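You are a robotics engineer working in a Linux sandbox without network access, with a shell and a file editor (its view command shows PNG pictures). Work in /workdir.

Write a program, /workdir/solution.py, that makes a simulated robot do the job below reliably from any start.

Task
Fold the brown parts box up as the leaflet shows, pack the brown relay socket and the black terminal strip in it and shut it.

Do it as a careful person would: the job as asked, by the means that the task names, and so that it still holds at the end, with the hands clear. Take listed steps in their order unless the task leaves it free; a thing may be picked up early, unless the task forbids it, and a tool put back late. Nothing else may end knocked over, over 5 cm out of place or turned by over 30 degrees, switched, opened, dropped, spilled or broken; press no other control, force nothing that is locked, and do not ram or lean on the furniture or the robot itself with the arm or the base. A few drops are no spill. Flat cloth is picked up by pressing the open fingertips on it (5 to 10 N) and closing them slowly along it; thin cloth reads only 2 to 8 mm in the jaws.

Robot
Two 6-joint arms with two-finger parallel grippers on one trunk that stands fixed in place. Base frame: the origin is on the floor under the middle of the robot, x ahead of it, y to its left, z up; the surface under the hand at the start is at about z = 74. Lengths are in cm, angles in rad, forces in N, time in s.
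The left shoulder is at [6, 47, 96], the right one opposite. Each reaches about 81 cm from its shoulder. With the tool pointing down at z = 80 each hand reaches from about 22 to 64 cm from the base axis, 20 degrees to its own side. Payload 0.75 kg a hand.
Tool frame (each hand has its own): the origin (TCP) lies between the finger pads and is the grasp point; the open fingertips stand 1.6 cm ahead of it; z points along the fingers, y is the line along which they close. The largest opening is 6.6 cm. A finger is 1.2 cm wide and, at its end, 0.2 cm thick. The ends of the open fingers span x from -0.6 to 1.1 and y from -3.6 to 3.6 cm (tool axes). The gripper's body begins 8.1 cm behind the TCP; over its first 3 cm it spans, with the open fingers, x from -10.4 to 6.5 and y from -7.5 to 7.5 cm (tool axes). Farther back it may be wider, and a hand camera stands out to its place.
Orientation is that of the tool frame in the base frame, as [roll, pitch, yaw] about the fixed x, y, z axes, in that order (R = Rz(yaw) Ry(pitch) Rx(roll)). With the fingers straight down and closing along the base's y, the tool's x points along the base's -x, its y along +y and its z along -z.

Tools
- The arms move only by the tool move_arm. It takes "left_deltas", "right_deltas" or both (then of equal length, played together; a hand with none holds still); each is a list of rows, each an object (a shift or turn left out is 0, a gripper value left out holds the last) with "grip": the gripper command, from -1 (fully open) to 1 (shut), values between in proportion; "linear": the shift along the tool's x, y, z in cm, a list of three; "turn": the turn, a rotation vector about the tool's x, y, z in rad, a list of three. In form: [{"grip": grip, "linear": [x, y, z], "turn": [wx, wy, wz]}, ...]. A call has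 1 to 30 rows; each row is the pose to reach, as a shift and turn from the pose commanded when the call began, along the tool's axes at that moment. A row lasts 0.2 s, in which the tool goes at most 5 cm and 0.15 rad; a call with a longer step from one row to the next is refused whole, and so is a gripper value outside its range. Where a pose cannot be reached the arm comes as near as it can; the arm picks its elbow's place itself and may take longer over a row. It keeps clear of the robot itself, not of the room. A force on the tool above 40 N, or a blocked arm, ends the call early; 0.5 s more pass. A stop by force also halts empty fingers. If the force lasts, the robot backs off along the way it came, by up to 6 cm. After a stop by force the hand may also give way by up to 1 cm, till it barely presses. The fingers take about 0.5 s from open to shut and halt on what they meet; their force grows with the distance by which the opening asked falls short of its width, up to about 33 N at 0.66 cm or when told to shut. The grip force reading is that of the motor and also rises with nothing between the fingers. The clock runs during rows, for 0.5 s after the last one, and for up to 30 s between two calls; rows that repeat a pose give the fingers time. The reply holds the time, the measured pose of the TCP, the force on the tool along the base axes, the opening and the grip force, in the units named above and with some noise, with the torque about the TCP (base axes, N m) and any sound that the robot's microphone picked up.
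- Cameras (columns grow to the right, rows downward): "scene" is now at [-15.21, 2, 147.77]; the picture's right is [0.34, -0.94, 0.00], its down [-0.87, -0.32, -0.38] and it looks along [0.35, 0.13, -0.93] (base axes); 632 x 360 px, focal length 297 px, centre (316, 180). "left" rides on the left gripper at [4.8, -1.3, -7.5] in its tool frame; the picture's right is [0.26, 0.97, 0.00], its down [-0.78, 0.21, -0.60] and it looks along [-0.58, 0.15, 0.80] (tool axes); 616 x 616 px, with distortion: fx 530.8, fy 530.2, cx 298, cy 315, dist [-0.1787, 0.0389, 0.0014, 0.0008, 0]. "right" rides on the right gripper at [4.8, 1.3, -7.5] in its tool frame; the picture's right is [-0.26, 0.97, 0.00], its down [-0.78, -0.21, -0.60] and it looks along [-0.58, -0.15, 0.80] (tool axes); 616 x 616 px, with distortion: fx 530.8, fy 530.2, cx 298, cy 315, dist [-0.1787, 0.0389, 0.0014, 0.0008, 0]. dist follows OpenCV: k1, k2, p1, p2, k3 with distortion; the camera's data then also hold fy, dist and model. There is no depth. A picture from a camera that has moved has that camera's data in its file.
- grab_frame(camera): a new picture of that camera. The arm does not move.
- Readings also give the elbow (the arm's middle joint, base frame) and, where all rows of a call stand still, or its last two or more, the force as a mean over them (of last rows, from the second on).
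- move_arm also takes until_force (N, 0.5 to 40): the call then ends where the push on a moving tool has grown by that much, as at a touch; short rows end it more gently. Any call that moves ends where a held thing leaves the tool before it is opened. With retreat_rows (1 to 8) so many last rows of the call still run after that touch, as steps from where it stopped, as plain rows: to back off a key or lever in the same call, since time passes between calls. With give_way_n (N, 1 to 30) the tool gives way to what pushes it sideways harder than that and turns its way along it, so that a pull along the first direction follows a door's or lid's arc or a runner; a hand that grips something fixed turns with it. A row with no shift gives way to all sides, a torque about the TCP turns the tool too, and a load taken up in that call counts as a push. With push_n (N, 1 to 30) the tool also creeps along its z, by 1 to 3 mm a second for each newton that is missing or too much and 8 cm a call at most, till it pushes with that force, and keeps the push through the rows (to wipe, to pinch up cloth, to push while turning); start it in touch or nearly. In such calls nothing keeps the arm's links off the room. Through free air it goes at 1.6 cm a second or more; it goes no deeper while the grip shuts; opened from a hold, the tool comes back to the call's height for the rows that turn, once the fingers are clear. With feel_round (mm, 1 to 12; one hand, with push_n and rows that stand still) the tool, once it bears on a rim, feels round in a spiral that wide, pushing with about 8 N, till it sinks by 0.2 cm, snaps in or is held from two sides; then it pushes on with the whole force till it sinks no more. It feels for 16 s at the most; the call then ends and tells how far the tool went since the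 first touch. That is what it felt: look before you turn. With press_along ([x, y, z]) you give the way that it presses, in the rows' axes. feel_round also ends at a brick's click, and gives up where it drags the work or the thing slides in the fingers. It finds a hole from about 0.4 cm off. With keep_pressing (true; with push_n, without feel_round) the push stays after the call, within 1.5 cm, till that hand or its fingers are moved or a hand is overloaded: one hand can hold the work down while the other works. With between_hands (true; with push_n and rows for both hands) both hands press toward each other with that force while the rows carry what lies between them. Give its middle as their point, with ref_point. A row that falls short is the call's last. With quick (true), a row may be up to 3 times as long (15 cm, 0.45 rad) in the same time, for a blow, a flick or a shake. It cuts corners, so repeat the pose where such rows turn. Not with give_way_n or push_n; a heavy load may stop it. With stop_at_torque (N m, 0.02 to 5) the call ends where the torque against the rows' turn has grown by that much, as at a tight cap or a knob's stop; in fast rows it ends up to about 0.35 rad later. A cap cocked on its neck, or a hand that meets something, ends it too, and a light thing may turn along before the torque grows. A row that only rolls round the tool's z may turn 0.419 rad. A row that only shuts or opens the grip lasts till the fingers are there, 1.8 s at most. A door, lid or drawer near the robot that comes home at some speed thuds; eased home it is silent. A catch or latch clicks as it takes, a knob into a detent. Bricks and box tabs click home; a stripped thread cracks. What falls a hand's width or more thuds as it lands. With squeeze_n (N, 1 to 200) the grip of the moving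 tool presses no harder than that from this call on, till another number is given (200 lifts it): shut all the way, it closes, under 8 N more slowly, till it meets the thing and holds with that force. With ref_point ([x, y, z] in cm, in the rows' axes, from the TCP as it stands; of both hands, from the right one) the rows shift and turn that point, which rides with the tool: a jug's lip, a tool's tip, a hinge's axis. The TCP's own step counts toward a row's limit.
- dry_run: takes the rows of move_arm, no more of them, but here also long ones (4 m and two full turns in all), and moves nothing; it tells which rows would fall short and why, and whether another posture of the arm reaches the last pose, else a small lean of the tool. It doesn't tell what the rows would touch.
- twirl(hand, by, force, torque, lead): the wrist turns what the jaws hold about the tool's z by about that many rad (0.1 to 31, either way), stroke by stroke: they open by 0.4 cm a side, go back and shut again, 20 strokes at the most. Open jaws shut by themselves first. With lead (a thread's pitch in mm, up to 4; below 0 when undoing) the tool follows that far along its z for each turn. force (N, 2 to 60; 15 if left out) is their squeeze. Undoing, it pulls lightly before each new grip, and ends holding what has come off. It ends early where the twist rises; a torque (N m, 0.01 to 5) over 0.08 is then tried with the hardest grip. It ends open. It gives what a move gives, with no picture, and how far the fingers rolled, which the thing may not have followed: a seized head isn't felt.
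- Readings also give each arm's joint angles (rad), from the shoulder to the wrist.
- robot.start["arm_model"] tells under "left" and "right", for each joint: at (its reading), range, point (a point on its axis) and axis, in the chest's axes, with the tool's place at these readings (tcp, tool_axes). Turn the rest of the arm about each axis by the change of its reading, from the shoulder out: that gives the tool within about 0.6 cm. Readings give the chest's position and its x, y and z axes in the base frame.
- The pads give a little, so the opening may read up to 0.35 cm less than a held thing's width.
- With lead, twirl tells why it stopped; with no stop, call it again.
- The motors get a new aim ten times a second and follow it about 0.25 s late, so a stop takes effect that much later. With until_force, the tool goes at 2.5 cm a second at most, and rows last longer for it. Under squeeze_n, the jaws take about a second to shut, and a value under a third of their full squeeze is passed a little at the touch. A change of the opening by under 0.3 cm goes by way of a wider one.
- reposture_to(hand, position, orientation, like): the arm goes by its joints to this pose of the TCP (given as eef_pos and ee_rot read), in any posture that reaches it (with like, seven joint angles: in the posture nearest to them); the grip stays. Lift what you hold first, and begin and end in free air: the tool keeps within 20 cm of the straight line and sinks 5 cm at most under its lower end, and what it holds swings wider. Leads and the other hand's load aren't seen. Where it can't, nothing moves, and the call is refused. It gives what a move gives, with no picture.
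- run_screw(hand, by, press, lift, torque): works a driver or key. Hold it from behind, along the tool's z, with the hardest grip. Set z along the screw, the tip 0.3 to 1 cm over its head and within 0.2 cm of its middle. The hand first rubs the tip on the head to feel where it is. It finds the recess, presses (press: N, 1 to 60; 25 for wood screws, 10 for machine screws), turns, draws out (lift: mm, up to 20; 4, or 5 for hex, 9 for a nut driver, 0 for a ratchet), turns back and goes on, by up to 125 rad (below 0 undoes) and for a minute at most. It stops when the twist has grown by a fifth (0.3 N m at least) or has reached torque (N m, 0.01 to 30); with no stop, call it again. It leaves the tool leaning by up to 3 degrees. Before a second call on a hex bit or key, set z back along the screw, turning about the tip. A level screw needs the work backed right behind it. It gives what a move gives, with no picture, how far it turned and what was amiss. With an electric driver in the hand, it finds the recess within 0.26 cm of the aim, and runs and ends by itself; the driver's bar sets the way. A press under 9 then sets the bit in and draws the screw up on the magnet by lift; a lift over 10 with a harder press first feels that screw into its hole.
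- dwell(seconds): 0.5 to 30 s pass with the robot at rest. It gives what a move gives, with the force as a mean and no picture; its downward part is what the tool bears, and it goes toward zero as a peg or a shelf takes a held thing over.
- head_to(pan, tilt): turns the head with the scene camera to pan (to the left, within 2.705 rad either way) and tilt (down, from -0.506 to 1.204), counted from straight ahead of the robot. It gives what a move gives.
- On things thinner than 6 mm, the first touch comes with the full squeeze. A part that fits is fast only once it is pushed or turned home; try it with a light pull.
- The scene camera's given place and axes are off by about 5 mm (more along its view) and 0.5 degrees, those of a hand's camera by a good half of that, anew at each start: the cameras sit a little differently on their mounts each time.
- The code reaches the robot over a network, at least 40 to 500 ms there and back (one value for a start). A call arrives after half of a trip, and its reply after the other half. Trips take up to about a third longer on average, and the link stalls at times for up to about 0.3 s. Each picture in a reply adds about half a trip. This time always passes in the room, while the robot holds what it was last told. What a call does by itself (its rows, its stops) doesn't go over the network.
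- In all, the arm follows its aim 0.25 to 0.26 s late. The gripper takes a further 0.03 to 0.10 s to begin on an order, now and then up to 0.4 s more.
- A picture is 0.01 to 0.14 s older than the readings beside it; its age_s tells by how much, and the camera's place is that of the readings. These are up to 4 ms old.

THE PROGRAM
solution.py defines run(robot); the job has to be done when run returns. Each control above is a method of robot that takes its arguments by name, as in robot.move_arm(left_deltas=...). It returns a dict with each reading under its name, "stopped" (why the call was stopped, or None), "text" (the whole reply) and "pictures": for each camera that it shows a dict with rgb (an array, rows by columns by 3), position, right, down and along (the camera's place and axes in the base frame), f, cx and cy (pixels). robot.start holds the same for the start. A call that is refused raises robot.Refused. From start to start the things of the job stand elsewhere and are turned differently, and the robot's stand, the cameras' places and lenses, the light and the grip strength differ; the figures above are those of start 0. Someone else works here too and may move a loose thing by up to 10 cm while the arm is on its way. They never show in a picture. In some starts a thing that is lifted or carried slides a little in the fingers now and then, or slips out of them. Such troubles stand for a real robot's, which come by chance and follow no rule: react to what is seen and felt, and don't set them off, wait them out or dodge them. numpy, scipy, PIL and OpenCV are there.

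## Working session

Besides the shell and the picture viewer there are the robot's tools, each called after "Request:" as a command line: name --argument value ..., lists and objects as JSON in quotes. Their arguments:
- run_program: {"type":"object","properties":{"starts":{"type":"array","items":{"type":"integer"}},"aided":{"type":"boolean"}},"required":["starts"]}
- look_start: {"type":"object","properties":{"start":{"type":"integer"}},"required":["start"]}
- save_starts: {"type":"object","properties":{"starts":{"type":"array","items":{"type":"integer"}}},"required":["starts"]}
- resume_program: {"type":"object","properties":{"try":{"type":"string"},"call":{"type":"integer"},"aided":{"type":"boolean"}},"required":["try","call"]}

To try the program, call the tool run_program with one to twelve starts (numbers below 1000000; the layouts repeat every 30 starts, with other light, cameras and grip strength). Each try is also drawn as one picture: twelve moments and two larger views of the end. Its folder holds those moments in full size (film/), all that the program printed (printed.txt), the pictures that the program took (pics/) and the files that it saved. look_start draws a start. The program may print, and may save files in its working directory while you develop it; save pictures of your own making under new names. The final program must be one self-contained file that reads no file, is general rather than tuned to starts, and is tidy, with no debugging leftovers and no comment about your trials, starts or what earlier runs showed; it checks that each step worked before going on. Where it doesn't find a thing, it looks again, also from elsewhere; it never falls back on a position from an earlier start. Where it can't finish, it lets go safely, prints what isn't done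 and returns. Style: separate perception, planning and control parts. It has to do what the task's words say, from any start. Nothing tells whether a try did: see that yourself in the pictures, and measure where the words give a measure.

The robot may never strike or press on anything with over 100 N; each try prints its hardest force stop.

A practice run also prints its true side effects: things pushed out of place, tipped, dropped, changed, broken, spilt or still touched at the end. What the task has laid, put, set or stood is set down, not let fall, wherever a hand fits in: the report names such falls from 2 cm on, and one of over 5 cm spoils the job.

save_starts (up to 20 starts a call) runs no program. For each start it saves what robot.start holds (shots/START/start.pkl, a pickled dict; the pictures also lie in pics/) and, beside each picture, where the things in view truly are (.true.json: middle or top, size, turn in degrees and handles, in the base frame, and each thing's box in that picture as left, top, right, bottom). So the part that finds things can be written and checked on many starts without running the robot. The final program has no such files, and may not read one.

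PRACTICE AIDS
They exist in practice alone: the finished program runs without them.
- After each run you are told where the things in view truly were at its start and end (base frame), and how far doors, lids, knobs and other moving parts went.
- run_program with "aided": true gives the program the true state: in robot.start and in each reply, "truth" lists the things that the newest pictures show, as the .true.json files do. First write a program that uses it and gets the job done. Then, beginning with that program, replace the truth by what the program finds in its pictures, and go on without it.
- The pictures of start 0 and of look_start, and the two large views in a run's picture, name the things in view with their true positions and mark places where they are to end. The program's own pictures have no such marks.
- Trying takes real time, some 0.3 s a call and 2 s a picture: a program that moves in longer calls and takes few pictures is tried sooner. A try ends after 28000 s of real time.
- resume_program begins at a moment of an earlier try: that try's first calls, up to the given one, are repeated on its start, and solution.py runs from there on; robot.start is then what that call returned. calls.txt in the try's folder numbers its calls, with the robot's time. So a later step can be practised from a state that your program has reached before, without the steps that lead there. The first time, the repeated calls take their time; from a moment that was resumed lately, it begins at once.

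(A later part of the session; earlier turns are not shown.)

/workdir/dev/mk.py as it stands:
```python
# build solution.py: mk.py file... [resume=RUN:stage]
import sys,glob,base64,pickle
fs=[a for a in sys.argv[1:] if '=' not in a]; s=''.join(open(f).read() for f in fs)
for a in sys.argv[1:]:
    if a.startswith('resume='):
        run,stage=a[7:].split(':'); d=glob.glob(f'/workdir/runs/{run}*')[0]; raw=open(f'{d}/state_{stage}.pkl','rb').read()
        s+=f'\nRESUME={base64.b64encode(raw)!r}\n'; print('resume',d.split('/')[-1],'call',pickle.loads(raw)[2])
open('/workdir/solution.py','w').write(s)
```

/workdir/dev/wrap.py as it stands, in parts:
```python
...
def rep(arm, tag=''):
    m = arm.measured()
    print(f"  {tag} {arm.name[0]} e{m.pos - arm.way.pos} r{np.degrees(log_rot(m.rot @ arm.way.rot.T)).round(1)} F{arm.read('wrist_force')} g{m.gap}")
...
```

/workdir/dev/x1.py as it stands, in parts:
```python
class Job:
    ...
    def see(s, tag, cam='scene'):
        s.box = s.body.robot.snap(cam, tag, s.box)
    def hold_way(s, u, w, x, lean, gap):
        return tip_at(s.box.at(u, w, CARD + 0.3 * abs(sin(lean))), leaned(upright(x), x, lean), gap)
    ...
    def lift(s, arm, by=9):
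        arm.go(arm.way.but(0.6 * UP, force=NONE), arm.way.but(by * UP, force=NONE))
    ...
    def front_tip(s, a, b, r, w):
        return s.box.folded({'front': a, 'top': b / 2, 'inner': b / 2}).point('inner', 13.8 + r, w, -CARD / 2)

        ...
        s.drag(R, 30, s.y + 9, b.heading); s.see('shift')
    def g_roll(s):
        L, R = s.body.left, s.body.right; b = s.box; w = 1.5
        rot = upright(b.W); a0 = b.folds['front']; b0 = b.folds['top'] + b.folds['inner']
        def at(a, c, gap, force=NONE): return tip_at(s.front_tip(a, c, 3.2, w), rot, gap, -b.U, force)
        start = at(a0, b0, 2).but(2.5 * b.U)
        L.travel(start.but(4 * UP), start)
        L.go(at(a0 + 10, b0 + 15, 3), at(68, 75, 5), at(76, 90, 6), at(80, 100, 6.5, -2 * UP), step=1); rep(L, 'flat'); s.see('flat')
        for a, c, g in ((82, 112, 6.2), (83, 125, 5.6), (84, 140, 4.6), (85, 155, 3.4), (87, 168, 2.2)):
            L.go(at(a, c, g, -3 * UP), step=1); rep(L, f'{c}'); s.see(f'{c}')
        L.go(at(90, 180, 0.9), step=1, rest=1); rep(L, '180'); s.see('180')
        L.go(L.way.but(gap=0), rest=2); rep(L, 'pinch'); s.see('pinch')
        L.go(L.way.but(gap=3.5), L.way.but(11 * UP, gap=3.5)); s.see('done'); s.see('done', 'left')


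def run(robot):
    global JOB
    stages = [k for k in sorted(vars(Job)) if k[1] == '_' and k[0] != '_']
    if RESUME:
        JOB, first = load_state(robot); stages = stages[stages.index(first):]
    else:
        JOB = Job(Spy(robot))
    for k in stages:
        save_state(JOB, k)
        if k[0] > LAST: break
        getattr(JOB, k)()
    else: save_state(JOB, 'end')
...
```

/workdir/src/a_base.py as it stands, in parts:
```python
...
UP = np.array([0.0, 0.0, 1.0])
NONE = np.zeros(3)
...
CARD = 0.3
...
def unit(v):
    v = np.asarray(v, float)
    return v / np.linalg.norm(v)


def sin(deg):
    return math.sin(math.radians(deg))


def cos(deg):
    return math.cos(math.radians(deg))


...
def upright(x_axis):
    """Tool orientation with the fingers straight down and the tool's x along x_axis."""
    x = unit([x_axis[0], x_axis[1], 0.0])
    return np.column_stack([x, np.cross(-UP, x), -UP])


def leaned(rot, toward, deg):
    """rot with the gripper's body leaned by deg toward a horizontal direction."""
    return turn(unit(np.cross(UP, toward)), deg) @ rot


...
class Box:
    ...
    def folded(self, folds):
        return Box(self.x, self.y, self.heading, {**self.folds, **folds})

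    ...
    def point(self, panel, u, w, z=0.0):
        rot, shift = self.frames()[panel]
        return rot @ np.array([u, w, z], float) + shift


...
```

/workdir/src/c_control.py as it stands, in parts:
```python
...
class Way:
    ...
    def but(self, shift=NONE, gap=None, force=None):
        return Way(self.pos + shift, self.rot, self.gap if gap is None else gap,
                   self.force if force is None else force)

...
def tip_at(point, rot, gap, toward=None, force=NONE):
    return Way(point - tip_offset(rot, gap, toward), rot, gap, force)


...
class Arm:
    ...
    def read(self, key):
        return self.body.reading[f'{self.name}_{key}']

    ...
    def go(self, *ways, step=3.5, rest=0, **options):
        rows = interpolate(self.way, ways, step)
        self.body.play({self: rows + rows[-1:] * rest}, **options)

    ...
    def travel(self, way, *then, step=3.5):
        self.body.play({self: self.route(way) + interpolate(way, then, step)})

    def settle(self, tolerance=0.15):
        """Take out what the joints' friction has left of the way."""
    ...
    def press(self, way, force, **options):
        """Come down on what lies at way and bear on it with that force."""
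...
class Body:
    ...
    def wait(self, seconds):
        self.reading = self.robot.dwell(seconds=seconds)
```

Request:
run_program --starts '[24]' --aided true

```text
start 24: the program crashed; ended at 290 s after 160 calls; force stops 1, the hardest at 44 N; side effects: lot box is still touched; lot box inner is still touched; lot box left back ear is still touched; picture: runs/028_start24/film.png
truly, at the start (base frame, cm): brown parts box middle [39.2, -4.7, 74.1], turned -178.0 degrees; brown relay socket middle [46.5, 21.1, 75.9], turned 173.0 degrees; brown parts box inside top [39.2, -4.9, 74.3], turned -178.0 degrees; black terminal strip middle [49.0, 31.2, 75.9], turned -112.0 degrees; brown parts box inner wall middle [38.6, 11.8, 74.1], turned to -0.0 degrees (shut 90.0, open 0.0); brown parts box wall top middle [38.7, 8.8, 74.1], turned to -0.0 degrees (shut 90.0, open 0.0); order board middle [47.7, 26.5, 74.5], turned 168.0 degrees; brown parts box front wall middle [38.9, 5.7, 74.1], turned to -0.0 degrees (shut 90.0, open 0.0); brown parts box right side middle [27.3, -5.1, 74.1], turned to -0.0 degrees (shut 90.0, open 0.0); brown parts box back wall middle [39.6, -15.1, 74.1], turned to -0.0 degrees (shut 90.0, open 0.0); brown parts box right front ear middle [27.0, 5.1, 74.1], turned to -0.0 degrees (shut 90.0, open 0.0); brown parts box right back ear middle [27.7, -15.4, 74.1], turned to 0.0 degrees (shut 90.0, open 0.0); brown parts box left front ear middle [50.8, 6.0, 74.1], turned to -0.0 degrees (shut 90.0, open 0.0); brown parts box left side middle [51.2, -4.3, 74.1], turned to -0.0 degrees (shut 90.0, open 0.0); brown parts box left back ear middle [51.5, -14.5, 74.1], turned to 0.0 degrees (shut 90.0, open 0.0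); brown parts box lid middle [40.0, -25.0, 74.1], turned to 0.0 degrees (shut 90.0, open 0.0)
truly, at the end (base frame, cm): brown parts box middle [30.2, -10.1, 74.1], turned -179.0 degrees; brown relay socket middle [46.5, 21.1, 75.9], turned 173.0 degrees; brown parts box inside top [30.2, -10.3, 74.3], turned -179.0 degrees; black terminal strip middle [49.0, 31.2, 75.9], turned -112.0 degrees; brown parts box wall top middle [30.1, -2.4, 79.8], turned to 71.7 degrees (shut 90.0, open 0.0); brown parts box inner wall middle [30.2, -5.4, 80.1], turned to 18.7 degrees (shut 90.0, open 0.0); brown parts box front wall middle [30.1, -2.3, 76.9], turned to 86.3 degrees (shut 90.0, open 0.0); brown parts box back wall middle [30.4, -20.5, 74.2], turned to 0.2 degrees (shut 90.0, open 0.0); brown parts box right back ear middle [23.9, -18.0, 77.1], turned to 80.4 degrees (shut 90.0, open 0.0); brown parts box left front ear middle [36.6, -2.8, 77.1], turned to 91.6 degrees (shut 90.0, open 0.0); brown parts box left side middle [39.6, -10.0, 76.9], turned to 85.5 degrees (shut 90.0, open 0.0); brown parts box right side middle [20.9, -10.2, 76.9], turned to 85.5 degrees (shut 90.0, open 0.0); brown parts box lid middle [30.5, -30.4, 74.2], turned to -0.2 degrees (shut 90.0, open 0.0); brown parts box left lid wing middle [41.3, -30.6, 74.2], turned to 0.1 degrees (shut 90.0, open 0.0); brown parts box lid flap middle [30.6, -39.9, 74.2], turned to 0.0 degrees (shut 90.0, open 0.0); order board middle [47.7, 26.5, 74.5], turned 168.0 degrees
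truly, parts that move: brown parts box inner wall turns from 90 (shut) to 0 (open) degrees: -0 at the start, -0 to 29.2 on the way, 18.7 at the end; brown parts box wall top turns from 90 (shut) to 0 (open) degrees: -0 at the start, -0.1 to 72.6 on the way, 71.7 at the end; brown parts box front wall turns from 90 (shut) to 0 (open) degrees: -0 at the start, -2.4 to 93 on the way, 86.3 at the end; brown parts box right side turns from 90 (shut) to 0 (open) degrees: -0 at the start, -0 to 142.1 on the way, 85.5 at the end; brown parts box back wall turns from 90 (shut) to 0 (open) degrees: -0 at the start, -0.5 to 0.7 on the way, 0.2 at the end; brown parts box right front ear turns from 90 (shut) to 0 (open) degrees: -0 at the start, -15.9 to 146.4 on the way, 81.8 at the end; brown parts box right back ear turns from 90 (shut) to 0 (open) degrees: 0 at the start, -15.9 to 156.2 on the way, 80.4 at the end; brown parts box left front ear turns from 90 (shut) to 0 (open) degrees: -0 at the start, -26.1 to 151.6 on the way, 91.6 at the end
.3  0.8] F[-3.1, 9.8, 3.6] g0.0
#24 t264 up: (30.3,-19.3,91) fr=91 to=29 in=27 sN=82 eNb=81 sF=83 eFf=97
#25 t271 raised: (30.3,-19.3,91) fr=50 to=14 in=12 sN=82 eNf=83 eNb=81 sF=83 eFf=86
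  drag r e[0.51 0.07 0.13] r[-0.  -0.4 -0.8] F[-2.9, -3.6, 18.3] g1.51
#26 t274 shift: (30.2,-10.0,91) fr=46 to=13 in=12 sN=82 eNb=80 sF=83 eFf=86
== g_roll call 143 t274
  flat l e[0.01 0.37 0.17] r[0.4 0.5 0.5] F[-5.9, 15.9, 13.3] g6.34
#27 t279 flat: (30.2,-10.0,91) fr=93 to=49 in=26 sN=80 eNb=80 sF=82 eFf=115
  112 l e[0.05 0.56 0.83] r[0.7 0.4 0.3] F[-5.2, 16.0, 21.5] g6.28
#28 t281 112: (30.2,-10.0,91) fr=93 to=52 in=29 sN=81 eNb=80 sF=82 eFf=116
  125 l e[0.07 0.26 1.49] r[0.2 0.2 0.3] F[-9.2, 21.2, 24.7] g5.31
#29 t282 125: (30.2,-10.1,91) fr=93 to=54 in=29 sN=82 eNb=80 sF=82 eFf=113
  140 l e[0.1  0.04 2.22] r[-0.6 -0.2  0.2] F[-8.6, 23.6, 29.7] g4.33
#30 t284 140: (30.2,-10.1,91) fr=93 to=56 in=29 sN=83 eNb=80 sF=83 eFf=112
  155 l e[ 0.09 -0.45  2.77] r[-1.6 -0.5  0.1] F[-7.7, 17.9, 30.1] g3.22
#31 t285 155: (30.2,-10.1,91) fr=92 to=59 in=29 sN=84 eNb=80 sF=84 eFf=112
  168 l e[ 0.1  -0.91  3.07] r[-2.5 -0.7  0.2] F[-8.0, 20.9, 32.0] g2.03
#32 t286 168: (30.2,-10.1,91) fr=92 to=64 in=27 sN=85 eNb=80 sF=85 eFf=112
  180 l e[ 0.16 -0.89  3.36] r[-2.3 -0.7  0.1] F[-5.3, 15.4, 33.3] g1.3
#33 t288 180: (30.2,-10.1,91) fr=92 to=71 in=17 sN=86 eNb=80 sF=86 eFf=113
  >>[159] stopped in row 1 (left hand): the force on the tool passed its limit at 44 N (the readings are from after the stop); the commanded pose is now the measured one
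Traceback (most recent call last):
  File "solution.py", line 621, in run
    getattr(JOB, k)()
    ~~~~~~~~~~~~~~~^^
  File "solution.py", line 607, in g_roll
    L.go(L.way.but(gap=0), rest=2); rep(L, 'pinch'); s.see('pinch')
    ~~~~^^^^^^^^^^^^^^^^^^^^^^^^^^
  File "solution.py", line 345, in go
    self.body.play({self: rows + rows[-1:] * rest}, **options)
    ~~~~~~~~~~~~~~^^^^^^^^^^^^^^^^^^^^^^^^^^^^^^^^^^^^^^^^^^^^
  File "solution.py", line 417, in play
    raise Trouble(f'a move ended early: {stopped or "out of reach"}')
<run_path>.Trouble: a move ended early: stopped in row 1 (left hand): the force on the tool passed its limit at 44 N (the readings are from after the stop); the commanded pose is now the measured one
```

```bash
cd /workdir; sed -n '/c_near/,/g_roll/p' runs/028_start24/printed.txt; python3 dev/show.py - 26 27 30 33; ls runs/028_start24/film
```

```text
== c_near call 30 t60
  grip r e[ 0.03  0.08 -0.2 ] r[-0.   0.1 -0.2] F[-2.1, -1.5, 0.1] g0.19
#6 t70 carried: (40.0,-19.3,90) sF=86 eFf=-11 eFb=-11
  down -0.02 r e[-0.03 -0.28 -0.02] r[-0.6  0.2  0. ] F[-5.8, -4.6, 25.3] g6.51
  squeeze r e[ 0.19 -0.24  0.01] r[-0.3  0.  -0.2] F[-4.9, -3.5, 23.4] g5.99
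  up r e[ 0.28 -0.17 -0.12] r[-0.8 -1.3  0.4] F[-8.0, -3.7, 31.8] g5.8
#7 t83 picked: (40.0,-19.2,90) sN=39 sF=86 eFf=-11 eFb=-11
#8 t89 again: (40.4,-19.3,90) sN=11 sF=85 eFf=-11 eFb=-11
  flat r e[0.15 0.05 0.09] r[-0.1 -0.2 -0.3] F[-8.8, -1.8, 12.8] g6.59
#9 t98 flat: (41.1,-19.3,91) sN=140 eNf=-8 eNb=-8 sF=85 eFf=-11 eFb=-11
#10 t111 side: (41.1,-19.3,91) sN=84 eNf=-3 eNb=-3 sF=85 eFf=-11 eFb=-11
== d_ears call 57 t111
  grip r e[0.1  0.1  0.03] r[ 0.1 -0.1 -0.4] F[-2.7, -2.8, 1.7] g0.17
#11 t123 carried: (36.4,-18.6,89) sN=84 eNf=-3 eNb=-3 sF=86 eFf=-11 eFb=-11
  grip r e[-0.11 -0.01 -0.13] r[-0.2  0.2 -0.3] F[2.0, -0.1, 4.0] g0.19
  round r e[ 0.13  0.03 -0.07] r[-0.1 -0.1 -0.7] F[2.6, 1.5, 1.6] g0.18
#12 t140 round: (36.3,-18.6,89) sN=86 eNf=-3 eNb=156 sF=86 eFf=-11 eFb=-11
#13 t145 ear: (36.2,-18.6,89) sN=85 eNf=-3 eNb=81 sF=85 eFf=-11 eFb=-11
  grip r e[-0.05  0.1  -0.14] r[-0.1  0.1  0.2] F[-2.6, -4.0, 1.0] g0.18
  round r e[-0.35  0.65  0.14] r[0.5 0.1 2.6] F[-3.4, -0.9, 1.5] g0.31
#14 t156 round: (35.0,-18.8,85) sN=81 eNf=146 eNb=81 sF=85 eFf=-11 eFb=-11
#15 t163 ear: (34.9,-18.8,85) sN=83 eNf=83 eNb=81 sF=85 eFf=-11 eFb=-11
  grip r e[ 0.06 -0.1  -0.08] r[-0.1  0.  -0.2] F[1.5, 0.9, 1.4] g0.19
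  round r e[-0.29  0.67  0.01] r[ 0.4 -0.2  1. ] F[-3.6, 0.8, 0.1] g0.19
#16 t180 round: (34.8,-18.9,85) fr=-2 sN=83 eNf=83 eNb=81 sF=86 eFf=-11 eFb=157
#17 t190 ear: (34.8,-18.9,85) sN=83 eNf=83 eNb=81 sF=86 eFf=-11 eFb=92
  grip r e[-0.08 -0.15 -0.15] r[-0.1  0.1 -0.1] F[-5.8, -4.9, 0.0] g0.18
  round r e[-0.35  0.8   0.01] r[ 0.6  0.1 -1. ] F[-5.5, 2.1, 0.7] g0.31
#18 t206 round: (34.1,-19.0,83,tilt1) fr=-2 sN=83 eNf=83 eNb=81 sF=82 eFf=151 eFb=92
#19 t213 ear: (33.1,-19.1,80) sN=83 eNf=83 eNb=81 sF=85 eFf=86 eFb=92
== e_front call 105 t213
  grip r e[-0.09  0.09  0.11] r[ 0.1 -0.   0.1] F[1.1, 0.1, 0.2] g0.19
#20 t227 carried: (30.0,-18.7,90) sN=83 eNf=83 eNb=81 sF=84 eFf=86 eFb=92
  down 0.14 r e[-0.11 -0.23  0.14] r[-0.4  0.1  0. ] F[-2.9, -4.9, 22.2] g6.04
  squeeze r e[-0.11 -0.21  0.14] r[-0.4  0.1  0. ] F[-0.2, -1.5, 22.7] g5.94
  up r e[-0.17 -0.29 -0.15] r[-1.2 -1.5  2.1] F[1.5, 1.6, 19.6] g5.57
#21 t242 picked: (30.0,-18.7,90) to=17 in=25 sN=83 eNf=83 eNb=81 sF=84 eFf=86 eFb=92
  >>[124] stopped in row 3 (right hand): the held thing left the tool; the commanded pose is now the measured one
#22 t246 inner: (29.9,-19.5,90) to=2 in=6 sN=83 eNf=82 eNb=81 sF=84 eFf=86 eFb=92
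== f_raise call 128 t246
  half l e[ 0.33  0.49 -0.39] r[0.6 0.4 1. ] F[-2.2, 7.9, 1.9] g0.0
#23 t262 half: (30.3,-19.3,91) fr=53 to=23 in=23 sN=83 eNf=82 eNb=81 sF=83 eFf=86
  up l e[0.23 0.21 0.03] r[-0.   0.3  0.8] F[-3.1, 9.8, 3.6] g0.0
#24 t264 up: (30.3,-19.3,91) fr=91 to=29 in=27 sN=82 eNb=81 sF=83 eFf=97
#25 t271 raised: (30.3,-19.3,91) fr=50 to=14 in=12 sN=82 eNf=83 eNb=81 sF=83 eFf=86
  drag r e[0.51 0.07 0.13] r[-0.  -0.4 -0.8] F[-2.9, -3.6, 18.3] g1.51
#26 t274 shift: (30.2,-10.0,91) fr=46 to=13 in=12 sN=82 eNb=80 sF=83 eFf=86
== g_roll call 143 t274
00_0s.png
01_22s.png
02_47s.png
03_81s.png
04_109s.png
05_143s.png
06_180s.png
07_225s.png
08_262s.png
09_274s.png
10_284s.png
11_290s.png
```

View /workdir/tmp/s.png

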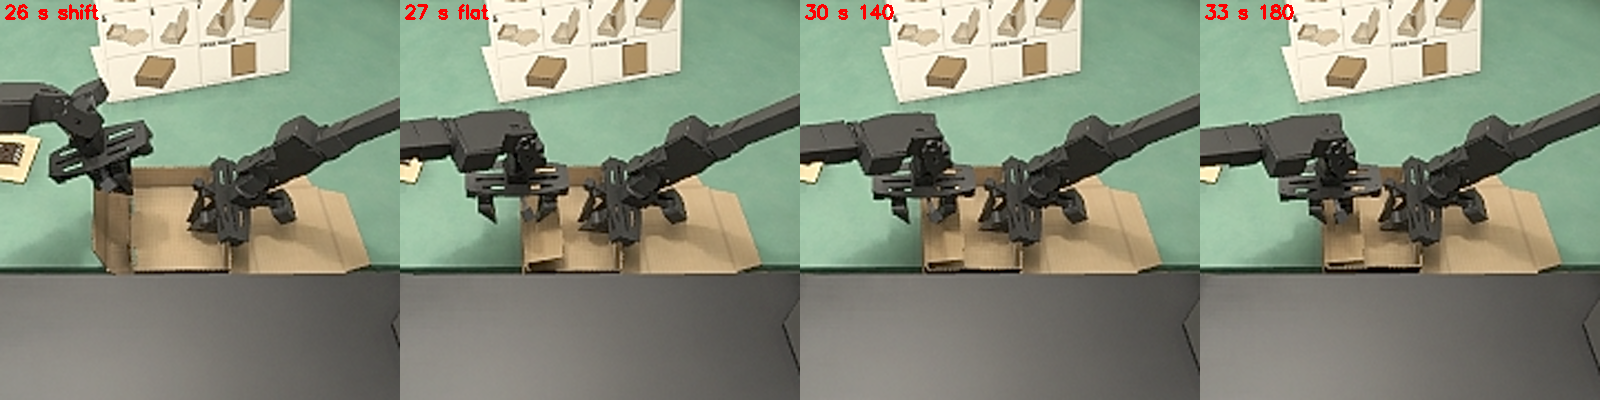

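```bash
cd /workdir; python3 - <<'E'
s=open('dev/x1.py').read()
a=s.index('    def g_roll('); b=s.index('\n\ndef run(')
s=s[:a]+'''    def g_roll(s):
        L, R = s.body.left, s.body.right; b = s.box; w = 1.0
        a0 = b.folds['front']; b0 = b.folds['top'] + b.folds['inner']
        def at(a, c, lean, gap=None, force=NONE, r=4.2):
            p = s.front_tip(a, c, r, w)
            if gap is None: gap = min(6.5, 8.0 - (p - b.origin) @ b.U)
            return tip_at(p + (0.2 * b.U if a + c < 170 else 0), leaned(upright(b.W), b.U, lean), gap, -b.U, force)
        start = at(a0, b0, 30, 0).but(1.5 * b.U)
        L.travel(start.but(5 * UP + 2 * b.U), start); L.settle(0.2)
        L.go(at(60, 38, 30, 0), at(75, 45, 28, 0), at(88, 54, 20, 1), step=1); rep(L, 'up'); s.see('up')
        L.go(at(88, 66, 10, 4), at(88, 78, 3, 6.3), at(88, 90, 0, 6.0), step=1); rep(L, 'flat'); s.see('flat')
        for c in (105, 120, 135, 150, 165):
            L.go(at(88, c, 0), step=1); rep(L, f'{c}'); s.see(f'{c}')
        L.go(at(90, 180, 0), step=1, rest=1); rep(L, '180'); s.see('180')
        L.go(L.way.but(gap=0), rest=2); rep(L, 'pinch'); s.see('pinch')
        L.go(L.way.but(gap=3.5), L.way.but(11 * UP, gap=3.5)); s.see('done'); s.see('done', 'left')
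'''+s[b:]
open('dev/x1.py','w').write(s)
E
python3 dev/mk.py src/a_base.py src/c_control.py dev/wrap.py dev/x1.py resume=028:g_roll; python3 dev/dry.py 24 | tail -12
```

```text
resume 028_start24 call 143
== f_raise call 108 t194
!! 85 drag<f_raise r~eFb:d405=0.6 r~eNb:d405=1.4
== g_roll call 120 t217
!! 90 g_roll l~cam:rail=0.6
!! 91 g_roll l~cam:rail=0.4
!! 92 g_roll l~cam:rail=0.3
!! 93 g_roll l~cam:rail=0.5 l~in:rail=1.2
!! 94 g_roll l~cam:rail=1.0 l~in:rail=1.0
!! 95 g_roll l~cam:rail=1.0 l~in:rail=1.0
!! 96 g_roll l~cam:rail=1.0 l~in:rail=1.0
== end call 142 t233
dry ok t 233.0 calls 96
```

```bash
cd /workdir; python3 - <<'E'
s=open('dev/x1.py').read()
s=s.replace("""        a0 = b.folds['front']; b0 = b.folds['top'] + b.folds['inner']
""","""        a0 = b.folds['front']; b0 = b.folds['top'] + b.folds['inner']
        s.lift(R, 3); way = s.hold_way(-4.5, 0, b.U, -28, 0.8); R.go(way.but(2 * UP), way.but(0.8 * UP)); R.press(way, 14)
""")
open('dev/x1.py','w').write(s)
E
python3 dev/mk.py src/a_base.py src/c_control.py dev/wrap.py dev/x1.py resume=028:g_roll; python3 dev/dry.py 24 | tail -8
```

```text
resume 028_start24 call 143
!! 85 drag<f_raise r~eFb:d405=0.6 r~eNb:d405=1.4
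== g_roll call 120 t217
!! 96 g_roll l~in:rail=1.2
!! 97 g_roll l~in:rail=1.0
!! 98 g_roll l~in:rail=1.0
!! 99 g_roll l~in:rail=1.0
== end call 145 t236
dry ok t 236.2 calls 99
```

Request:
resume_program --try "028_start24" --call 143 --aided true

```text
start 24: the program ran to its end; ended at 295 s after 28 calls; force stops 0; side effects: lot box is still touched; picture: runs/029_start24/film.png
truly, at the start (base frame, cm): brown parts box middle [39.2, -4.7, 74.1], turned -178.0 degrees; brown relay socket middle [46.5, 21.1, 75.9], turned 173.0 degrees; brown parts box inside top [39.2, -4.9, 74.3], turned -178.0 degrees; black terminal strip middle [49.0, 31.2, 75.9], turned -112.0 degrees; brown parts box inner wall middle [38.6, 11.8, 74.1], turned to -0.0 degrees (shut 90.0, open 0.0); brown parts box wall top middle [38.7, 8.8, 74.1], turned to -0.0 degrees (shut 90.0, open 0.0); order board middle [47.7, 26.5, 74.5], turned 168.0 degrees; brown parts box front wall middle [38.9, 5.7, 74.1], turned to -0.0 degrees (shut 90.0, open 0.0); brown parts box right side middle [27.3, -5.1, 74.1], turned to -0.0 degrees (shut 90.0, open 0.0); brown parts box back wall middle [39.6, -15.1, 74.1], turned to -0.0 degrees (shut 90.0, open 0.0); brown parts box right front ear middle [27.0, 5.1, 74.1], turned to -0.0 degrees (shut 90.0, open 0.0); brown parts box right back ear middle [27.7, -15.4, 74.1], turned to 0.0 degrees (shut 90.0, open 0.0); brown parts box left front ear middle [50.8, 6.0, 74.1], turned to -0.0 degrees (shut 90.0, open 0.0); brown parts box left side middle [51.2, -4.3, 74.1], turned to -0.0 degrees (shut 90.0, open 0.0); brown parts box left back ear middle [51.5, -14.5, 74.1], turned to 0.0 degrees (shut 90.0, open 0.0);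 brown parts box lid middle [40.0, -25.0, 74.1], turned to 0.0 degrees (shut 90.0, open 0.0)
truly, at the end (base frame, cm): brown parts box middle [30.2, -10.1, 74.1], turned -179.0 degrees; brown relay socket middle [46.5, 21.1, 75.9], turned 173.0 degrees; brown parts box inside top [30.2, -10.3, 74.3], turned -179.0 degrees; brown parts box back wall middle [30.3, -20.5, 74.1], turned to 0.2 degrees (shut 90.0, open 0.0); brown parts box inner wall middle [30.1, -0.5, 81.1], turned to 69.4 degrees (shut 90.0, open 0.0); brown parts box right back ear middle [23.7, -18.0, 77.2], turned to 79.7 degrees (shut 90.0, open 0.0); brown parts box wall top middle [30.1, 1.1, 78.8], turned to 9.9 degrees (shut 90.0, open 0.0); brown parts box left side middle [39.7, -10.0, 76.9], turned to 83.3 degrees (shut 90.0, open 0.0); brown parts box right side middle [20.8, -10.2, 76.9], turned to 83.8 degrees (shut 90.0, open 0.0); brown parts box front wall middle [30.1, -0.7, 76.3], turned to 51.8 degrees (shut 90.0, open 0.0); brown parts box right front ear middle [23.6, -2.5, 77.2], turned to 83.6 degrees (shut 90.0, open 0.0); brown parts box left front ear middle [36.7, -2.6, 77.2], turned to 87.5 degrees (shut 90.0, open 0.0); brown parts box lid middle [30.4, -30.4, 74.2], turned to -0.2 degrees (shut 90.0, open 0.0); brown parts box lid flap middle [30.5, -39.9, 74.2], turned to 0.0 degrees (shut 90.0, open 0.0); order board middle [47.7, 26.5, 74.5], turned 168.0 degrees; box leaflet middle [75.2, -16.6, 87.3], turned -77.0 degrees
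truly, parts that move: brown parts box inner wall turns from 90 (shut) to 0 (open) degrees: -0 at the start, -0 to 120.1 on the way, 69.4 at the end; brown parts box wall top turns from 90 (shut) to 0 (open) degrees: -0 at the start, -1.8 to 26 on the way, 9.9 at the end; brown parts box front wall turns from 90 (shut) to 0 (open) degrees: -0 at the start, -1.7 to 92.4 on the way, 51.8 at the end; brown parts box right side turns from 90 (shut) to 0 (open) degrees: -0 at the start, -0 to 140.5 on the way, 83.8 at the end; brown parts box back wall turns from 90 (shut) to 0 (open) degrees: -0 at the start, -0.9 to 0.5 on the way, 0.2 at the end; brown parts box right front ear turns from 90 (shut) to 0 (open) degrees: -0 at the start, -11.9 to 148.1 on the way, 83.6 at the end; brown parts box right back ear turns from 90 (shut) to 0 (open) degrees: 0 at the start, -11.9 to 153.9 on the way, 79.7 at the end; brown parts box left front ear turns from 90 (shut) to 0 (open) degrees: -0 at the start, -10.8 to 154.3 on the way, 87.5 at the end
== g_roll call 143 t0
  up l e[ 0.1   0.27 -0.3 ] r[0.3 0.6 0.5] F[-2.9, 7.1, 2.8] g0.98
#27 t280 up: (30.2,-10.1,91) fr=91 to=13 in=34 sN=81 eNb=80 sF=81 eFf=97 eFb=91
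  flat l e[ 0.16 -0.03  0.01] r[-0.6  0.3  0.4] F[-2.1, 5.5, 3.3] g6.03
#28 t282 flat: (30.2,-10.1,91) fr=88 to=18 in=71 sN=80 eNb=80 sF=81 eFf=89 eFb=91
  105 l e[ 0.11 -0.17 -0.12] r[-0.3  0.2  0.7] F[-3.9, 6.6, 3.2] g4.85
#29 t283 105: (30.2,-10.1,91) fr=90 to=18 in=86 sN=80 eNb=80 sF=81 eFf=92 eFb=91
  120 l e[ 0.15 -0.33  0.29] r[-0.7 -0.2  0.6] F[2.3, -3.3, 6.6] g4.58
#30 t285 120: (30.2,-10.1,91) fr=91 to=15 in=98 sN=81 eNb=80 sF=81 eFf=92 eFb=91
  135 l e[ 0.16 -0.4   1.  ] r[-1.3 -0.3  0.2] F[1.8, -4.4, 13.7] g4.24
#31 t286 135: (30.2,-10.1,91) fr=90 to=14 in=104 sN=82 eNb=80 sF=82 eFf=90 eFb=91
  150 l e[ 0.2  -0.52  1.68] r[-1.7 -0.5  0.3] F[-0.4, 0.1, 15.6] g3.67
#32 t288 150: (30.2,-10.1,91) fr=90 to=14 in=110 sN=82 eNb=80 sF=82 eFf=90 eFb=91
  165 l e[ 0.18 -0.66  2.19] r[-2.3 -0.9  0.2] F[0.9, -1.8, 14.2] g3.0
#33 t289 165: (30.2,-10.1,91) fr=90 to=16 in=115 sN=83 eNb=80 sF=83 eFf=90 eFb=91
  180 l e[ 0.19 -0.89  2.5 ] r[-2.5 -1.   0.1] F[-0.7, 0.9, 16.4] g2.38
#34 t291 180: (30.2,-10.1,91) fr=90 to=20 in=117 sN=84 eNb=80 sF=84 eFf=90 eFb=91
  pinch l e[ 0.18 -0.67  2.49] r[-2.2 -0.9  0.1] F[-0.4, 1.1, 17.8] g1.94
#35 t292 pinch: (30.2,-10.1,91) fr=90 to=26 in=120 sN=86 eNb=80 sF=86 eFf=90 eFb=91
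#36 t294 done: (30.2,-10.1,91) fr=52 to=10 in=69 sN=84 eNb=80 sF=83 eFf=88 eFb=91
#37 t294 done: (30.2,-10.1,91) fr=52 to=10 in=69 sN=84 eNf=84 eNb=80 sF=83 eFf=88 eFb=91
== end call 171 t294
```

```bash
cd /workdir; python3 - <<'E'
s=open('dev/x1.py').read()
a=s.index('    def g_roll('); b=s.index('\n\ndef run(')
s=s[:a]+'''    def g_roll(s):
        L, R = s.body.left, s.body.right; s.see('start'); b = s.box; w = 1.0
        s.lift(R, 3); way = s.hold_way(-4.5, 0, b.U, -28, 0.8); R.go(way.but(2 * UP), way.but(0.8 * UP)); R.press(way, 20)
        def at(a, t, i, lean, gap=None, force=NONE, r=4.2):
            p = b.folded({'front': a, 'top': t, 'inner': i}).point('inner', 13.8 + r, w, -CARD / 2)
            if gap is None: gap = min(6.5, 8.0 - (p - b.origin) @ b.U)
            return tip_at(p + (0.2 * b.U if a + t + i < 170 else 0), leaned(upright(b.W), b.U, lean), gap, -b.U, force)
        start = at(b.folds['front'], b.folds['top'], b.folds['inner'], 35, 0, r=0.8).but(2.5 * b.U)
        L.travel(start.but(5 * UP + 4 * b.U), start); L.settle(0.2)
        L.go(at(65, 15, 12, 35, 0, r=0.8), at(80, 18, 12, 35, 0, r=0.8), at(91, 20, 12, 35, 0, r=0.8), step=1); rep(L, 'up'); s.see('up')
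        for t, f in ((35, 6), (50, 10), (62, 14)):
            L.go(at(93, t, 12, 35, 0, f * unit(-b.U * cos(t - 20) - UP * sin(t - 20)), r=0.8), step=1); rep(L, f't{t}'); s.see(f't{t}')
        s.body.wait(4)
        L.go(L.way.but(force=NONE), L.way.but(3 * b.U + 2 * UP, force=NONE), L.way.but(6 * b.U + 5 * UP, force=NONE)); s.see('rest')
        f = s.box.folds; start = at(f['front'], f['top'], f['inner'], 30, 0).but(1.0 * b.U)
        L.go(start, at(65, 30, 20, 30, 0), at(78, 35, 22, 25, 0), at(88, 40, 24, 14, 3), step=1); rep(L, 'up'); s.see('up')
        L.go(at(88, 45, 33, 3, 6.3), at(89, 50, 40, 0, 6.0), step=1); rep(L, 'flat'); s.see('flat')
        for c in (105, 120, 135, 150, 165):
            L.go(at(89, c / 2, c / 2, 0), step=1); rep(L, f'{c}'); s.see(f'{c}')
        L.go(at(90, 90, 90, 0), step=1, rest=1); rep(L, '180'); s.see('180')
        L.go(L.way.but(gap=0), rest=2); rep(L, 'pinch'); s.see('pinch')
        L.go(L.way.but(gap=3.5), L.way.but(11 * UP, gap=3.5)); s.see('done'); s.see('done', 'left')
'''+s[b:]
open('dev/x1.py','w').write(s)
E
python3 dev/mk.py src/a_base.py src/c_control.py dev/wrap.py dev/x1.py resume=028:g_roll; python3 dev/dry.py 24 | tail -8
```

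```text
resume 028_start24 call 143
!! 85 drag<f_raise r~eFb:d405=0.6 r~eNb:d405=1.4
== g_roll call 120 t217
!! 101 g_roll l~in:rail=1.2
!! 102 g_roll l~in:rail=1.0
!! 103 g_roll l~in:rail=1.0
!! 104 g_roll l~in:rail=1.0
== end call 157 t248
dry ok t 247.9 calls 104
```

Request:
resume_program --try "028_start24" --call 143 --aided true

```text
start 24: the program ran to its end; ended at 305 s after 39 calls; force stops 0; side effects: lot box is still touched; picture: runs/030_start24/film.png
truly, at the start (base frame, cm): brown parts box middle [39.2, -4.7, 74.1], turned -178.0 degrees; brown relay socket middle [46.5, 21.1, 75.9], turned 173.0 degrees; brown parts box inside top [39.2, -4.9, 74.3], turned -178.0 degrees; black terminal strip middle [49.0, 31.2, 75.9], turned -112.0 degrees; brown parts box inner wall middle [38.6, 11.8, 74.1], turned to -0.0 degrees (shut 90.0, open 0.0); brown parts box wall top middle [38.7, 8.8, 74.1], turned to -0.0 degrees (shut 90.0, open 0.0); order board middle [47.7, 26.5, 74.5], turned 168.0 degrees; brown parts box front wall middle [38.9, 5.7, 74.1], turned to -0.0 degrees (shut 90.0, open 0.0); brown parts box right side middle [27.3, -5.1, 74.1], turned to -0.0 degrees (shut 90.0, open 0.0); brown parts box back wall middle [39.6, -15.1, 74.1], turned to -0.0 degrees (shut 90.0, open 0.0); brown parts box right front ear middle [27.0, 5.1, 74.1], turned to -0.0 degrees (shut 90.0, open 0.0); brown parts box right back ear middle [27.7, -15.4, 74.1], turned to 0.0 degrees (shut 90.0, open 0.0); brown parts box left front ear middle [50.8, 6.0, 74.1], turned to -0.0 degrees (shut 90.0, open 0.0); brown parts box left side middle [51.2, -4.3, 74.1], turned to -0.0 degrees (shut 90.0, open 0.0); brown parts box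 left back ear middle [51.5, -14.5, 74.1], turned to 0.0 degrees (shut 90.0, open 0.0); brown parts box lid middle [40.0, -25.0, 74.1], turned to 0.0 degrees (shut 90.0, open 0.0)
truly, at the end (base frame, cm): brown parts box middle [30.2, -10.2, 74.1], turned -179.0 degrees; brown relay socket middle [46.5, 21.1, 75.9], turned 173.0 degrees; brown parts box inside top [30.2, -10.3, 74.3], turned -179.0 degrees; brown parts box back wall middle [30.3, -20.6, 74.1], turned to 0.3 degrees (shut 90.0, open 0.0); brown parts box inner wall middle [30.1, -1.0, 82.1], turned to 28.5 degrees (shut 90.0, open 0.0); brown parts box right back ear middle [22.7, -18.1, 77.8], turned to 79.7 degrees (shut 90.0, open 0.0); brown parts box front wall middle [30.1, -1.2, 76.6], turned to 61.5 degrees (shut 90.0, open 0.0); brown parts box left side middle [40.5, -10.1, 76.7], turned to 66.8 degrees (shut 90.0, open 0.0); brown parts box right front ear middle [22.7, -2.9, 77.8], turned to 89.2 degrees (shut 90.0, open 0.0); brown parts box left front ear middle [37.7, -2.7, 77.8], turned to 89.3 degrees (shut 90.0, open 0.0); brown parts box lid middle [30.4, -30.5, 74.2], turned to -0.3 degrees (shut 90.0, open 0.0); brown parts box lid flap middle [30.5, -39.9, 74.2], turned to 0.0 degrees (shut 90.0, open 0.0); order board middle [47.7, 26.5, 74.5], turned 168.0 degrees; box leaflet middle [75.2, -16.6, 87.3], turned -77.0 degrees
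truly, parts that move: brown parts box inner wall turns from 90 (shut) to 0 (open) degrees: -0 at the start, -0 to 55.3 on the way, 28.5 at the end; brown parts box wall top turns from 90 (shut) to 0 (open) degrees: -0 at the start, -0 to 48 on the way, 24.4 at the end; brown parts box front wall turns from 90 (shut) to 0 (open) degrees: -0 at the start, -0 to 107.6 on the way, 61.5 at the end; brown parts box right side turns from 90 (shut) to 0 (open) degrees: -0 at the start, -0 to 81.9 on the way, 74.1 at the end; brown parts box back wall turns from 90 (shut) to 0 (open) degrees: -0 at the start, -0 to 0.3 on the way, 0.3 at the end; brown parts box right front ear turns from 90 (shut) to 0 (open) degrees: -0 at the start, -0 to 153.1 on the way, 89.2 at the end; brown parts box right back ear turns from 90 (shut) to 0 (open) degrees: 0 at the start, 0 to 79.8 on the way, 79.7 at the end; brown parts box left front ear turns from 90 (shut) to 0 (open) degrees: -0 at the start, -0 to 153.1 on the way, 89.3 at the end
== g_roll call 143 t0
#27 t0 start: (30.1,-10.3,90) fr=46 to=4 in=18 sN=82 eNf=83 eNb=80 sF=81 eFf=87 eFb=91
  up l e[-0.05  0.23 -0.32] r[0.2 0.7 0.4] F[-3.1, 7.9, 3.6] g0.0
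#28 t278 up: (30.2,-10.2,90) fr=91 to=6 in=18 sN=81 eNf=97 eNb=80 sF=81 eFf=98 eFb=91
  t35 l e[-0.05  0.03 -0.24] r[0.2 0.9 0.6] F[-3.2, 11.3, 4.0] g0.0
#29 t279 t35: (30.2,-10.2,90) fr=96 to=13 in=24 sN=80 eNf=139 eNb=80 sF=76 eFf=126 eFb=91
  t50 l e[-0.05 -0.26 -0.11] r[-0.3  0.6  1. ] F[-1.4, 9.4, 7.1] g0.0
#30 t280 t50: (30.2,-10.2,90) fr=102 to=12 in=24 eNf=148 eNb=80 sF=71 eFf=138 eFb=91
  t62 l e[-0.04 -0.48  0.03] r[-0.7  0.4  0.9] F[-1.6, 8.4, 12.5] g0.0
#31 t282 t62: (30.2,-10.2,90) fr=105 to=14 in=25 eNf=151 eNb=80 sF=69 eFf=148 eFb=91
#32 t288 rest: (30.2,-10.2,90) fr=60 to=4 in=19 eNf=87 eNb=80 sF=67 eFf=88 eFb=91
  up l e[ 0.02  0.07 -0.05] r[-0.1  0.2  0.4] F[-2.3, 5.6, 2.9] g2.97
#33 t291 up: (30.2,-10.2,90) fr=97 to=13 in=35 eNf=110 eNb=80 sF=68 eFf=110 eFb=91
  flat l e[ 0.07 -0.39  0.82] r[-1.  -0.3  0.5] F[-3.0, 7.1, 9.2] g5.94
#34 t293 flat: (30.2,-10.2,90) fr=100 to=17 in=48 eNf=123 eNb=80 sF=69 eFf=123 eFb=91
  105 l e[ 0.05 -0.56  1.62] r[-1.3 -0.3  0.5] F[-5.3, 14.1, 18.0] g4.74
#35 t294 105: (30.2,-10.2,90) fr=100 to=18 in=52 eNf=125 eNb=80 sF=71 eFf=125 eFb=91
  120 l e[ 0.08 -0.84  2.46] r[-2.4 -0.6  0.5] F[0.2, 0.7, 24.1] g4.51
#36 t296 120: (30.2,-10.2,90) fr=100 to=20 in=52 eNf=128 eNb=80 sF=72 eFf=128 eFb=91
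  135 l e[ 0.08 -1.39  3.18] r[-4.  -1.   0.3] F[0.7, -1.9, 26.5] g3.95
#37 t298 135: (30.2,-10.2,90) fr=100 to=20 in=55 eNf=133 eNb=80 sF=73 eFf=130 eFb=91
  150 l e[ 0.09 -1.76  3.95] r[-4.4 -1.2  0.3] F[0.1, -4.1, 30.5] g3.44
#38 t299 150: (30.2,-10.2,90) fr=100 to=25 in=51 eNf=134 eNb=80 sF=73 eFf=132 eFb=91
  165 l e[ 0.08 -2.04  4.26] r[-5.1 -1.7  0.3] F[1.6, -8.0, 23.8] g2.17
#39 t300 165: (30.2,-10.2,90) fr=103 to=38 in=34 eNf=146 eNb=80 sF=71 eFf=146 eFb=91
  180 l e[ 0.08 -2.24  4.41] r[-5.4 -1.9  0.1] F[1.0, -9.2, 23.8] g1.11
#40 t301 180: (30.2,-10.2,90) fr=105 to=44 in=30 eNf=150 eNb=80 sF=69 eFf=150 eFb=91
  pinch l e[ 0.11 -2.03  4.23] r[-5.2 -1.7 -0.2] F[0.9, -7.2, 22.5] g0.01
#41 t303 pinch: (30.2,-10.2,90) fr=108 to=48 in=27 eNf=153 eNb=80 sF=66 eFf=153 eFb=91
#42 t305 done: (30.2,-10.2,91) fr=62 to=24 in=28 eNf=89 eNb=80 sF=67 eFf=89 eFb=91
#43 t305 done: (30.2,-10.2,91) fr=62 in=28 eNf=89 eNb=80 sF=67 eFf=89
== end call 182 t305
```

```bash
cd /workdir; python3 - <<'E'
s=open('dev/x1.py').read()
a=s.index("        start = at(b.folds['front'], b.folds['top'], b.folds['inner'], 35"); b=s.index("        for c in (105,")
s=s[:a]+'''        f = s.box.folds; start = at(f['front'], f['top'], f['inner'], 30, 0).but(1.5 * b.U)
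        L.travel(start.but(5 * UP + 2 * b.U), start); L.settle(0.2)
        L.go(at(60, 12, 24, 30, 0), at(75, 14, 30, 28, 0), at(86, 16, 38, 20, 1), at(86, 18, 52, 12, 2.5), at(87, 18, 66, 4, 3.6), at(87, 18, 74, 0, 3.7), step=1); rep(L, 'flat'); s.see('flat')
        for t, f in ((30, 10), (45, 18), (65, 20), (85, 20)):
            L.go(at(88, t, 92 - t, 0, 3.7, -f * UP), step=1, rest=1); rep(L, f't{t}'); s.see(f't{t}')
        s.body.wait(3)
        L.go(at(88, 55, 37, -3, 3.7), at(88, 50, 42, -6, 5.6), step=1); rep(L, 'off'); s.see('off')
'''+s[b:]
s=s.replace("L.go(at(89, c / 2, c / 2, 0), step=1)","L.go(at(89, c / 2, c / 2, -4 if c < 110 else 0), step=1)")
open('dev/x1.py','w').write(s)
E
python3 dev/mk.py src/a_base.py src/c_control.py dev/wrap.py dev/x1.py resume=028:g_roll; python3 dev/dry.py 24 | tail -8
```

```text
resume 028_start24 call 143
!! 85 drag<f_raise r~eFb:d405=0.6 r~eNb:d405=1.4
== g_roll call 120 t217
!! 100 g_roll l~in:rail=1.2
!! 101 g_roll l~in:rail=1.0
!! 102 g_roll l~in:rail=1.0
!! 103 g_roll l~in:rail=1.0
== end call 155 t244
dry ok t 244.0 calls 103
```

Request:
resume_program --try "028_start24" --call 143 --aided true

```text
start 24: the program crashed; ended at 291 s after 20 calls; force stops 1, the hardest at 43 N; side effects: lot box is still touched; lot box inner is still touched; picture: runs/031_start24/film.png
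truly, at the start (base frame, cm): brown parts box middle [39.2, -4.7, 74.1], turned -178.0 degrees; brown relay socket middle [46.5, 21.1, 75.9], turned 173.0 degrees; brown parts box inside top [39.2, -4.9, 74.3], turned -178.0 degrees; black terminal strip middle [49.0, 31.2, 75.9], turned -112.0 degrees; brown parts box inner wall middle [38.6, 11.8, 74.1], turned to -0.0 degrees (shut 90.0, open 0.0); brown parts box wall top middle [38.7, 8.8, 74.1], turned to -0.0 degrees (shut 90.0, open 0.0); order board middle [47.7, 26.5, 74.5], turned 168.0 degrees; brown parts box front wall middle [38.9, 5.7, 74.1], turned to -0.0 degrees (shut 90.0, open 0.0); brown parts box right side middle [27.3, -5.1, 74.1], turned to -0.0 degrees (shut 90.0, open 0.0); brown parts box back wall middle [39.6, -15.1, 74.1], turned to -0.0 degrees (shut 90.0, open 0.0); brown parts box right front ear middle [27.0, 5.1, 74.1], turned to -0.0 degrees (shut 90.0, open 0.0); brown parts box right back ear middle [27.7, -15.4, 74.1], turned to 0.0 degrees (shut 90.0, open 0.0); brown parts box left front ear middle [50.8, 6.0, 74.1], turned to -0.0 degrees (shut 90.0, open 0.0); brown parts box left side middle [51.2, -4.3, 74.1], turned to -0.0 degrees (shut 90.0, open 0.0); brown parts box left back ear middle [51.5, -14.5, 74.1], turned to 0.0 degrees (shut 90.0, open 0.0); brown parts box lid middle [40.0, -25.0, 74.1], turned to 0.0 degrees (shut 90.0, open 0.0)
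truly, at the end (base frame, cm): brown parts box middle [30.1, -10.3, 74.1], turned -180.0 degrees; brown parts box inside top [30.1, -10.4, 74.3], turned -180.0 degrees; brown parts box inner wall middle [30.1, -6.0, 80.0], turned to 59.2 degrees (shut 90.0, open 0.0); brown parts box wall top middle [30.0, -3.1, 79.9], turned to 31.4 degrees (shut 90.0, open 0.0); brown parts box back wall middle [30.2, -20.7, 74.2], turned to 0.1 degrees (shut 90.0, open 0.0); brown parts box front wall middle [30.0, -2.7, 76.9], turned to 92.7 degrees (shut 90.0, open 0.0); brown parts box left back ear middle [36.9, -17.5, 77.3], turned to 90.8 degrees (shut 90.0, open 0.0); brown parts box right back ear middle [23.4, -18.2, 77.3], turned to 79.7 degrees (shut 90.0, open 0.0); brown parts box right front ear middle [23.2, -3.8, 77.3], turned to 106.2 degrees (shut 90.0, open 0.0); brown parts box left front ear middle [36.9, -3.9, 77.3], turned to 110.2 degrees (shut 90.0, open 0.0); brown parts box left side middle [39.7, -10.2, 76.9], turned to 80.5 degrees (shut 90.0, open 0.0); brown parts box right side middle [20.5, -10.3, 76.9], turned to 80.5 degrees (shut 90.0, open 0.0); brown parts box lid middle [30.3, -30.6, 74.2], turned to -0.2 degrees (shut 90.0, open 0.0); brown parts box left lid wing middle [41.1, -30.8, 74.2], turned to 0.1 degrees (shut 90.0, open 0.0); brown parts box lid flap middle [30.3, -40.0, 74.2], turned to 0.0 degrees (shut 90.0, open 0.0); order board middle [47.7, 26.5, 74.5], turned 168.0 degrees
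truly, parts that move: brown parts box inner wall turns from 90 (shut) to 0 (open) degrees: -0 at the start, -0 to 70.9 on the way, 59.2 at the end; brown parts box wall top turns from 90 (shut) to 0 (open) degrees: -0 at the start, -0 to 38.3 on the way, 31.4 at the end; brown parts box front wall turns from 90 (shut) to 0 (open) degrees: -0 at the start, -0 to 94 on the way, 92.7 at the end; brown parts box right side turns from 90 (shut) to 0 (open) degrees: -0 at the start, -0 to 81.9 on the way, 80.5 at the end; brown parts box back wall turns from 90 (shut) to 0 (open) degrees: -0 at the start, -0 to 0.2 on the way, 0.1 at the end; brown parts box right front ear turns from 90 (shut) to 0 (open) degrees: -0 at the start, -0 to 117.7 on the way, 106.2 at the end; brown parts box right back ear turns from 90 (shut) to 0 (open) degrees: 0 at the start, 0 to 79.8 on the way, 79.7 at the end; brown parts box left front ear turns from 90 (shut) to 0 (open) degrees: -0 at the start, -0 to 117.7 on the way, 110.2 at the end
== g_roll call 143 t0
#27 t0 start: (30.1,-10.3,90) fr=46 to=4 in=18 sN=82 eNf=83 eNb=80 sF=81 eFf=87 eFb=91
  flat l e[ 0.1  -0.02  0.06] r[-0.1  0.3  0.7] F[-3.2, 6.6, 3.7] g3.72
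#28 t280 flat: (30.1,-10.3,90) fr=90 to=18 in=68 sN=81 eNf=91 eNb=80 sF=81 eFf=91 eFb=91
  t30 l e[ 0.11  0.1  -0.09] r[0.  0.2 0.7] F[-1.0, 4.2, 15.9] g3.7
#29 t282 t30: (30.1,-10.3,90) fr=91 to=18 in=71 sN=81 eNf=93 eNb=80 sF=81 eFf=93 eFb=91
  t45 l e[ 0.14  0.04 -0.02] r[0.  0.1 0.5] F[-1.6, 4.4, 25.3] g3.7
#30 t283 t45: (30.1,-10.3,90) fr=93 to=20 in=67 sN=80 eNf=106 eNb=80 sF=81 eFf=106 eFb=91
  t65 l e[0.14 0.11 0.12] r[0.2 0.1 0.5] F[-1.1, 6.7, 27.6] g3.7
#31 t284 t65: (30.1,-10.3,90) fr=93 to=24 in=64 sN=80 eNf=107 eNb=80 sF=80 eFf=107 eFb=91
  t85 l e[ 0.16 -0.06  0.27] r[-0.1  0.   0.6] F[-2.9, 8.5, 27.6] g3.7
#32 t285 t85: (30.1,-10.2,90) fr=94 to=36 in=50 sN=80 eNf=117 eNb=80 sF=80 eFf=117 eFb=91
  >>[162] stopped in row 3 (right hand): the force on the tool passed its limit at 43 N (the readings are from after the stop); the commanded pose is now the measured one
Traceback (most recent call last):
  File "solution.py", line 628, in run
    getattr(JOB, k)()
    ~~~~~~~~~~~~~~~^^
  File "solution.py", line 610, in g_roll
    L.go(at(88, 55, 37, -3, 3.7), at(88, 50, 42, -6, 5.6), step=1); rep(L, 'off'); s.see('off')
    ~~~~^^^^^^^^^^^^^^^^^^^^^^^^^^^^^^^^^^^^^^^^^^^^^^^^^^^^^^^^^^
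  File "solution.py", line 345, in go
    self.body.play({self: rows + rows[-1:] * rest}, **options)
    ~~~~~~~~~~~~~~^^^^^^^^^^^^^^^^^^^^^^^^^^^^^^^^^^^^^^^^^^^^
  File "solution.py", line 417, in play
    raise Trouble(f'a move ended early: {stopped or "out of reach"}')
<run_path>.Trouble: a move ended early: stopped in row 3 (right hand): the force on the tool passed its limit at 43 N (the readings are from after the stop); the commanded pose is now the measured one
```

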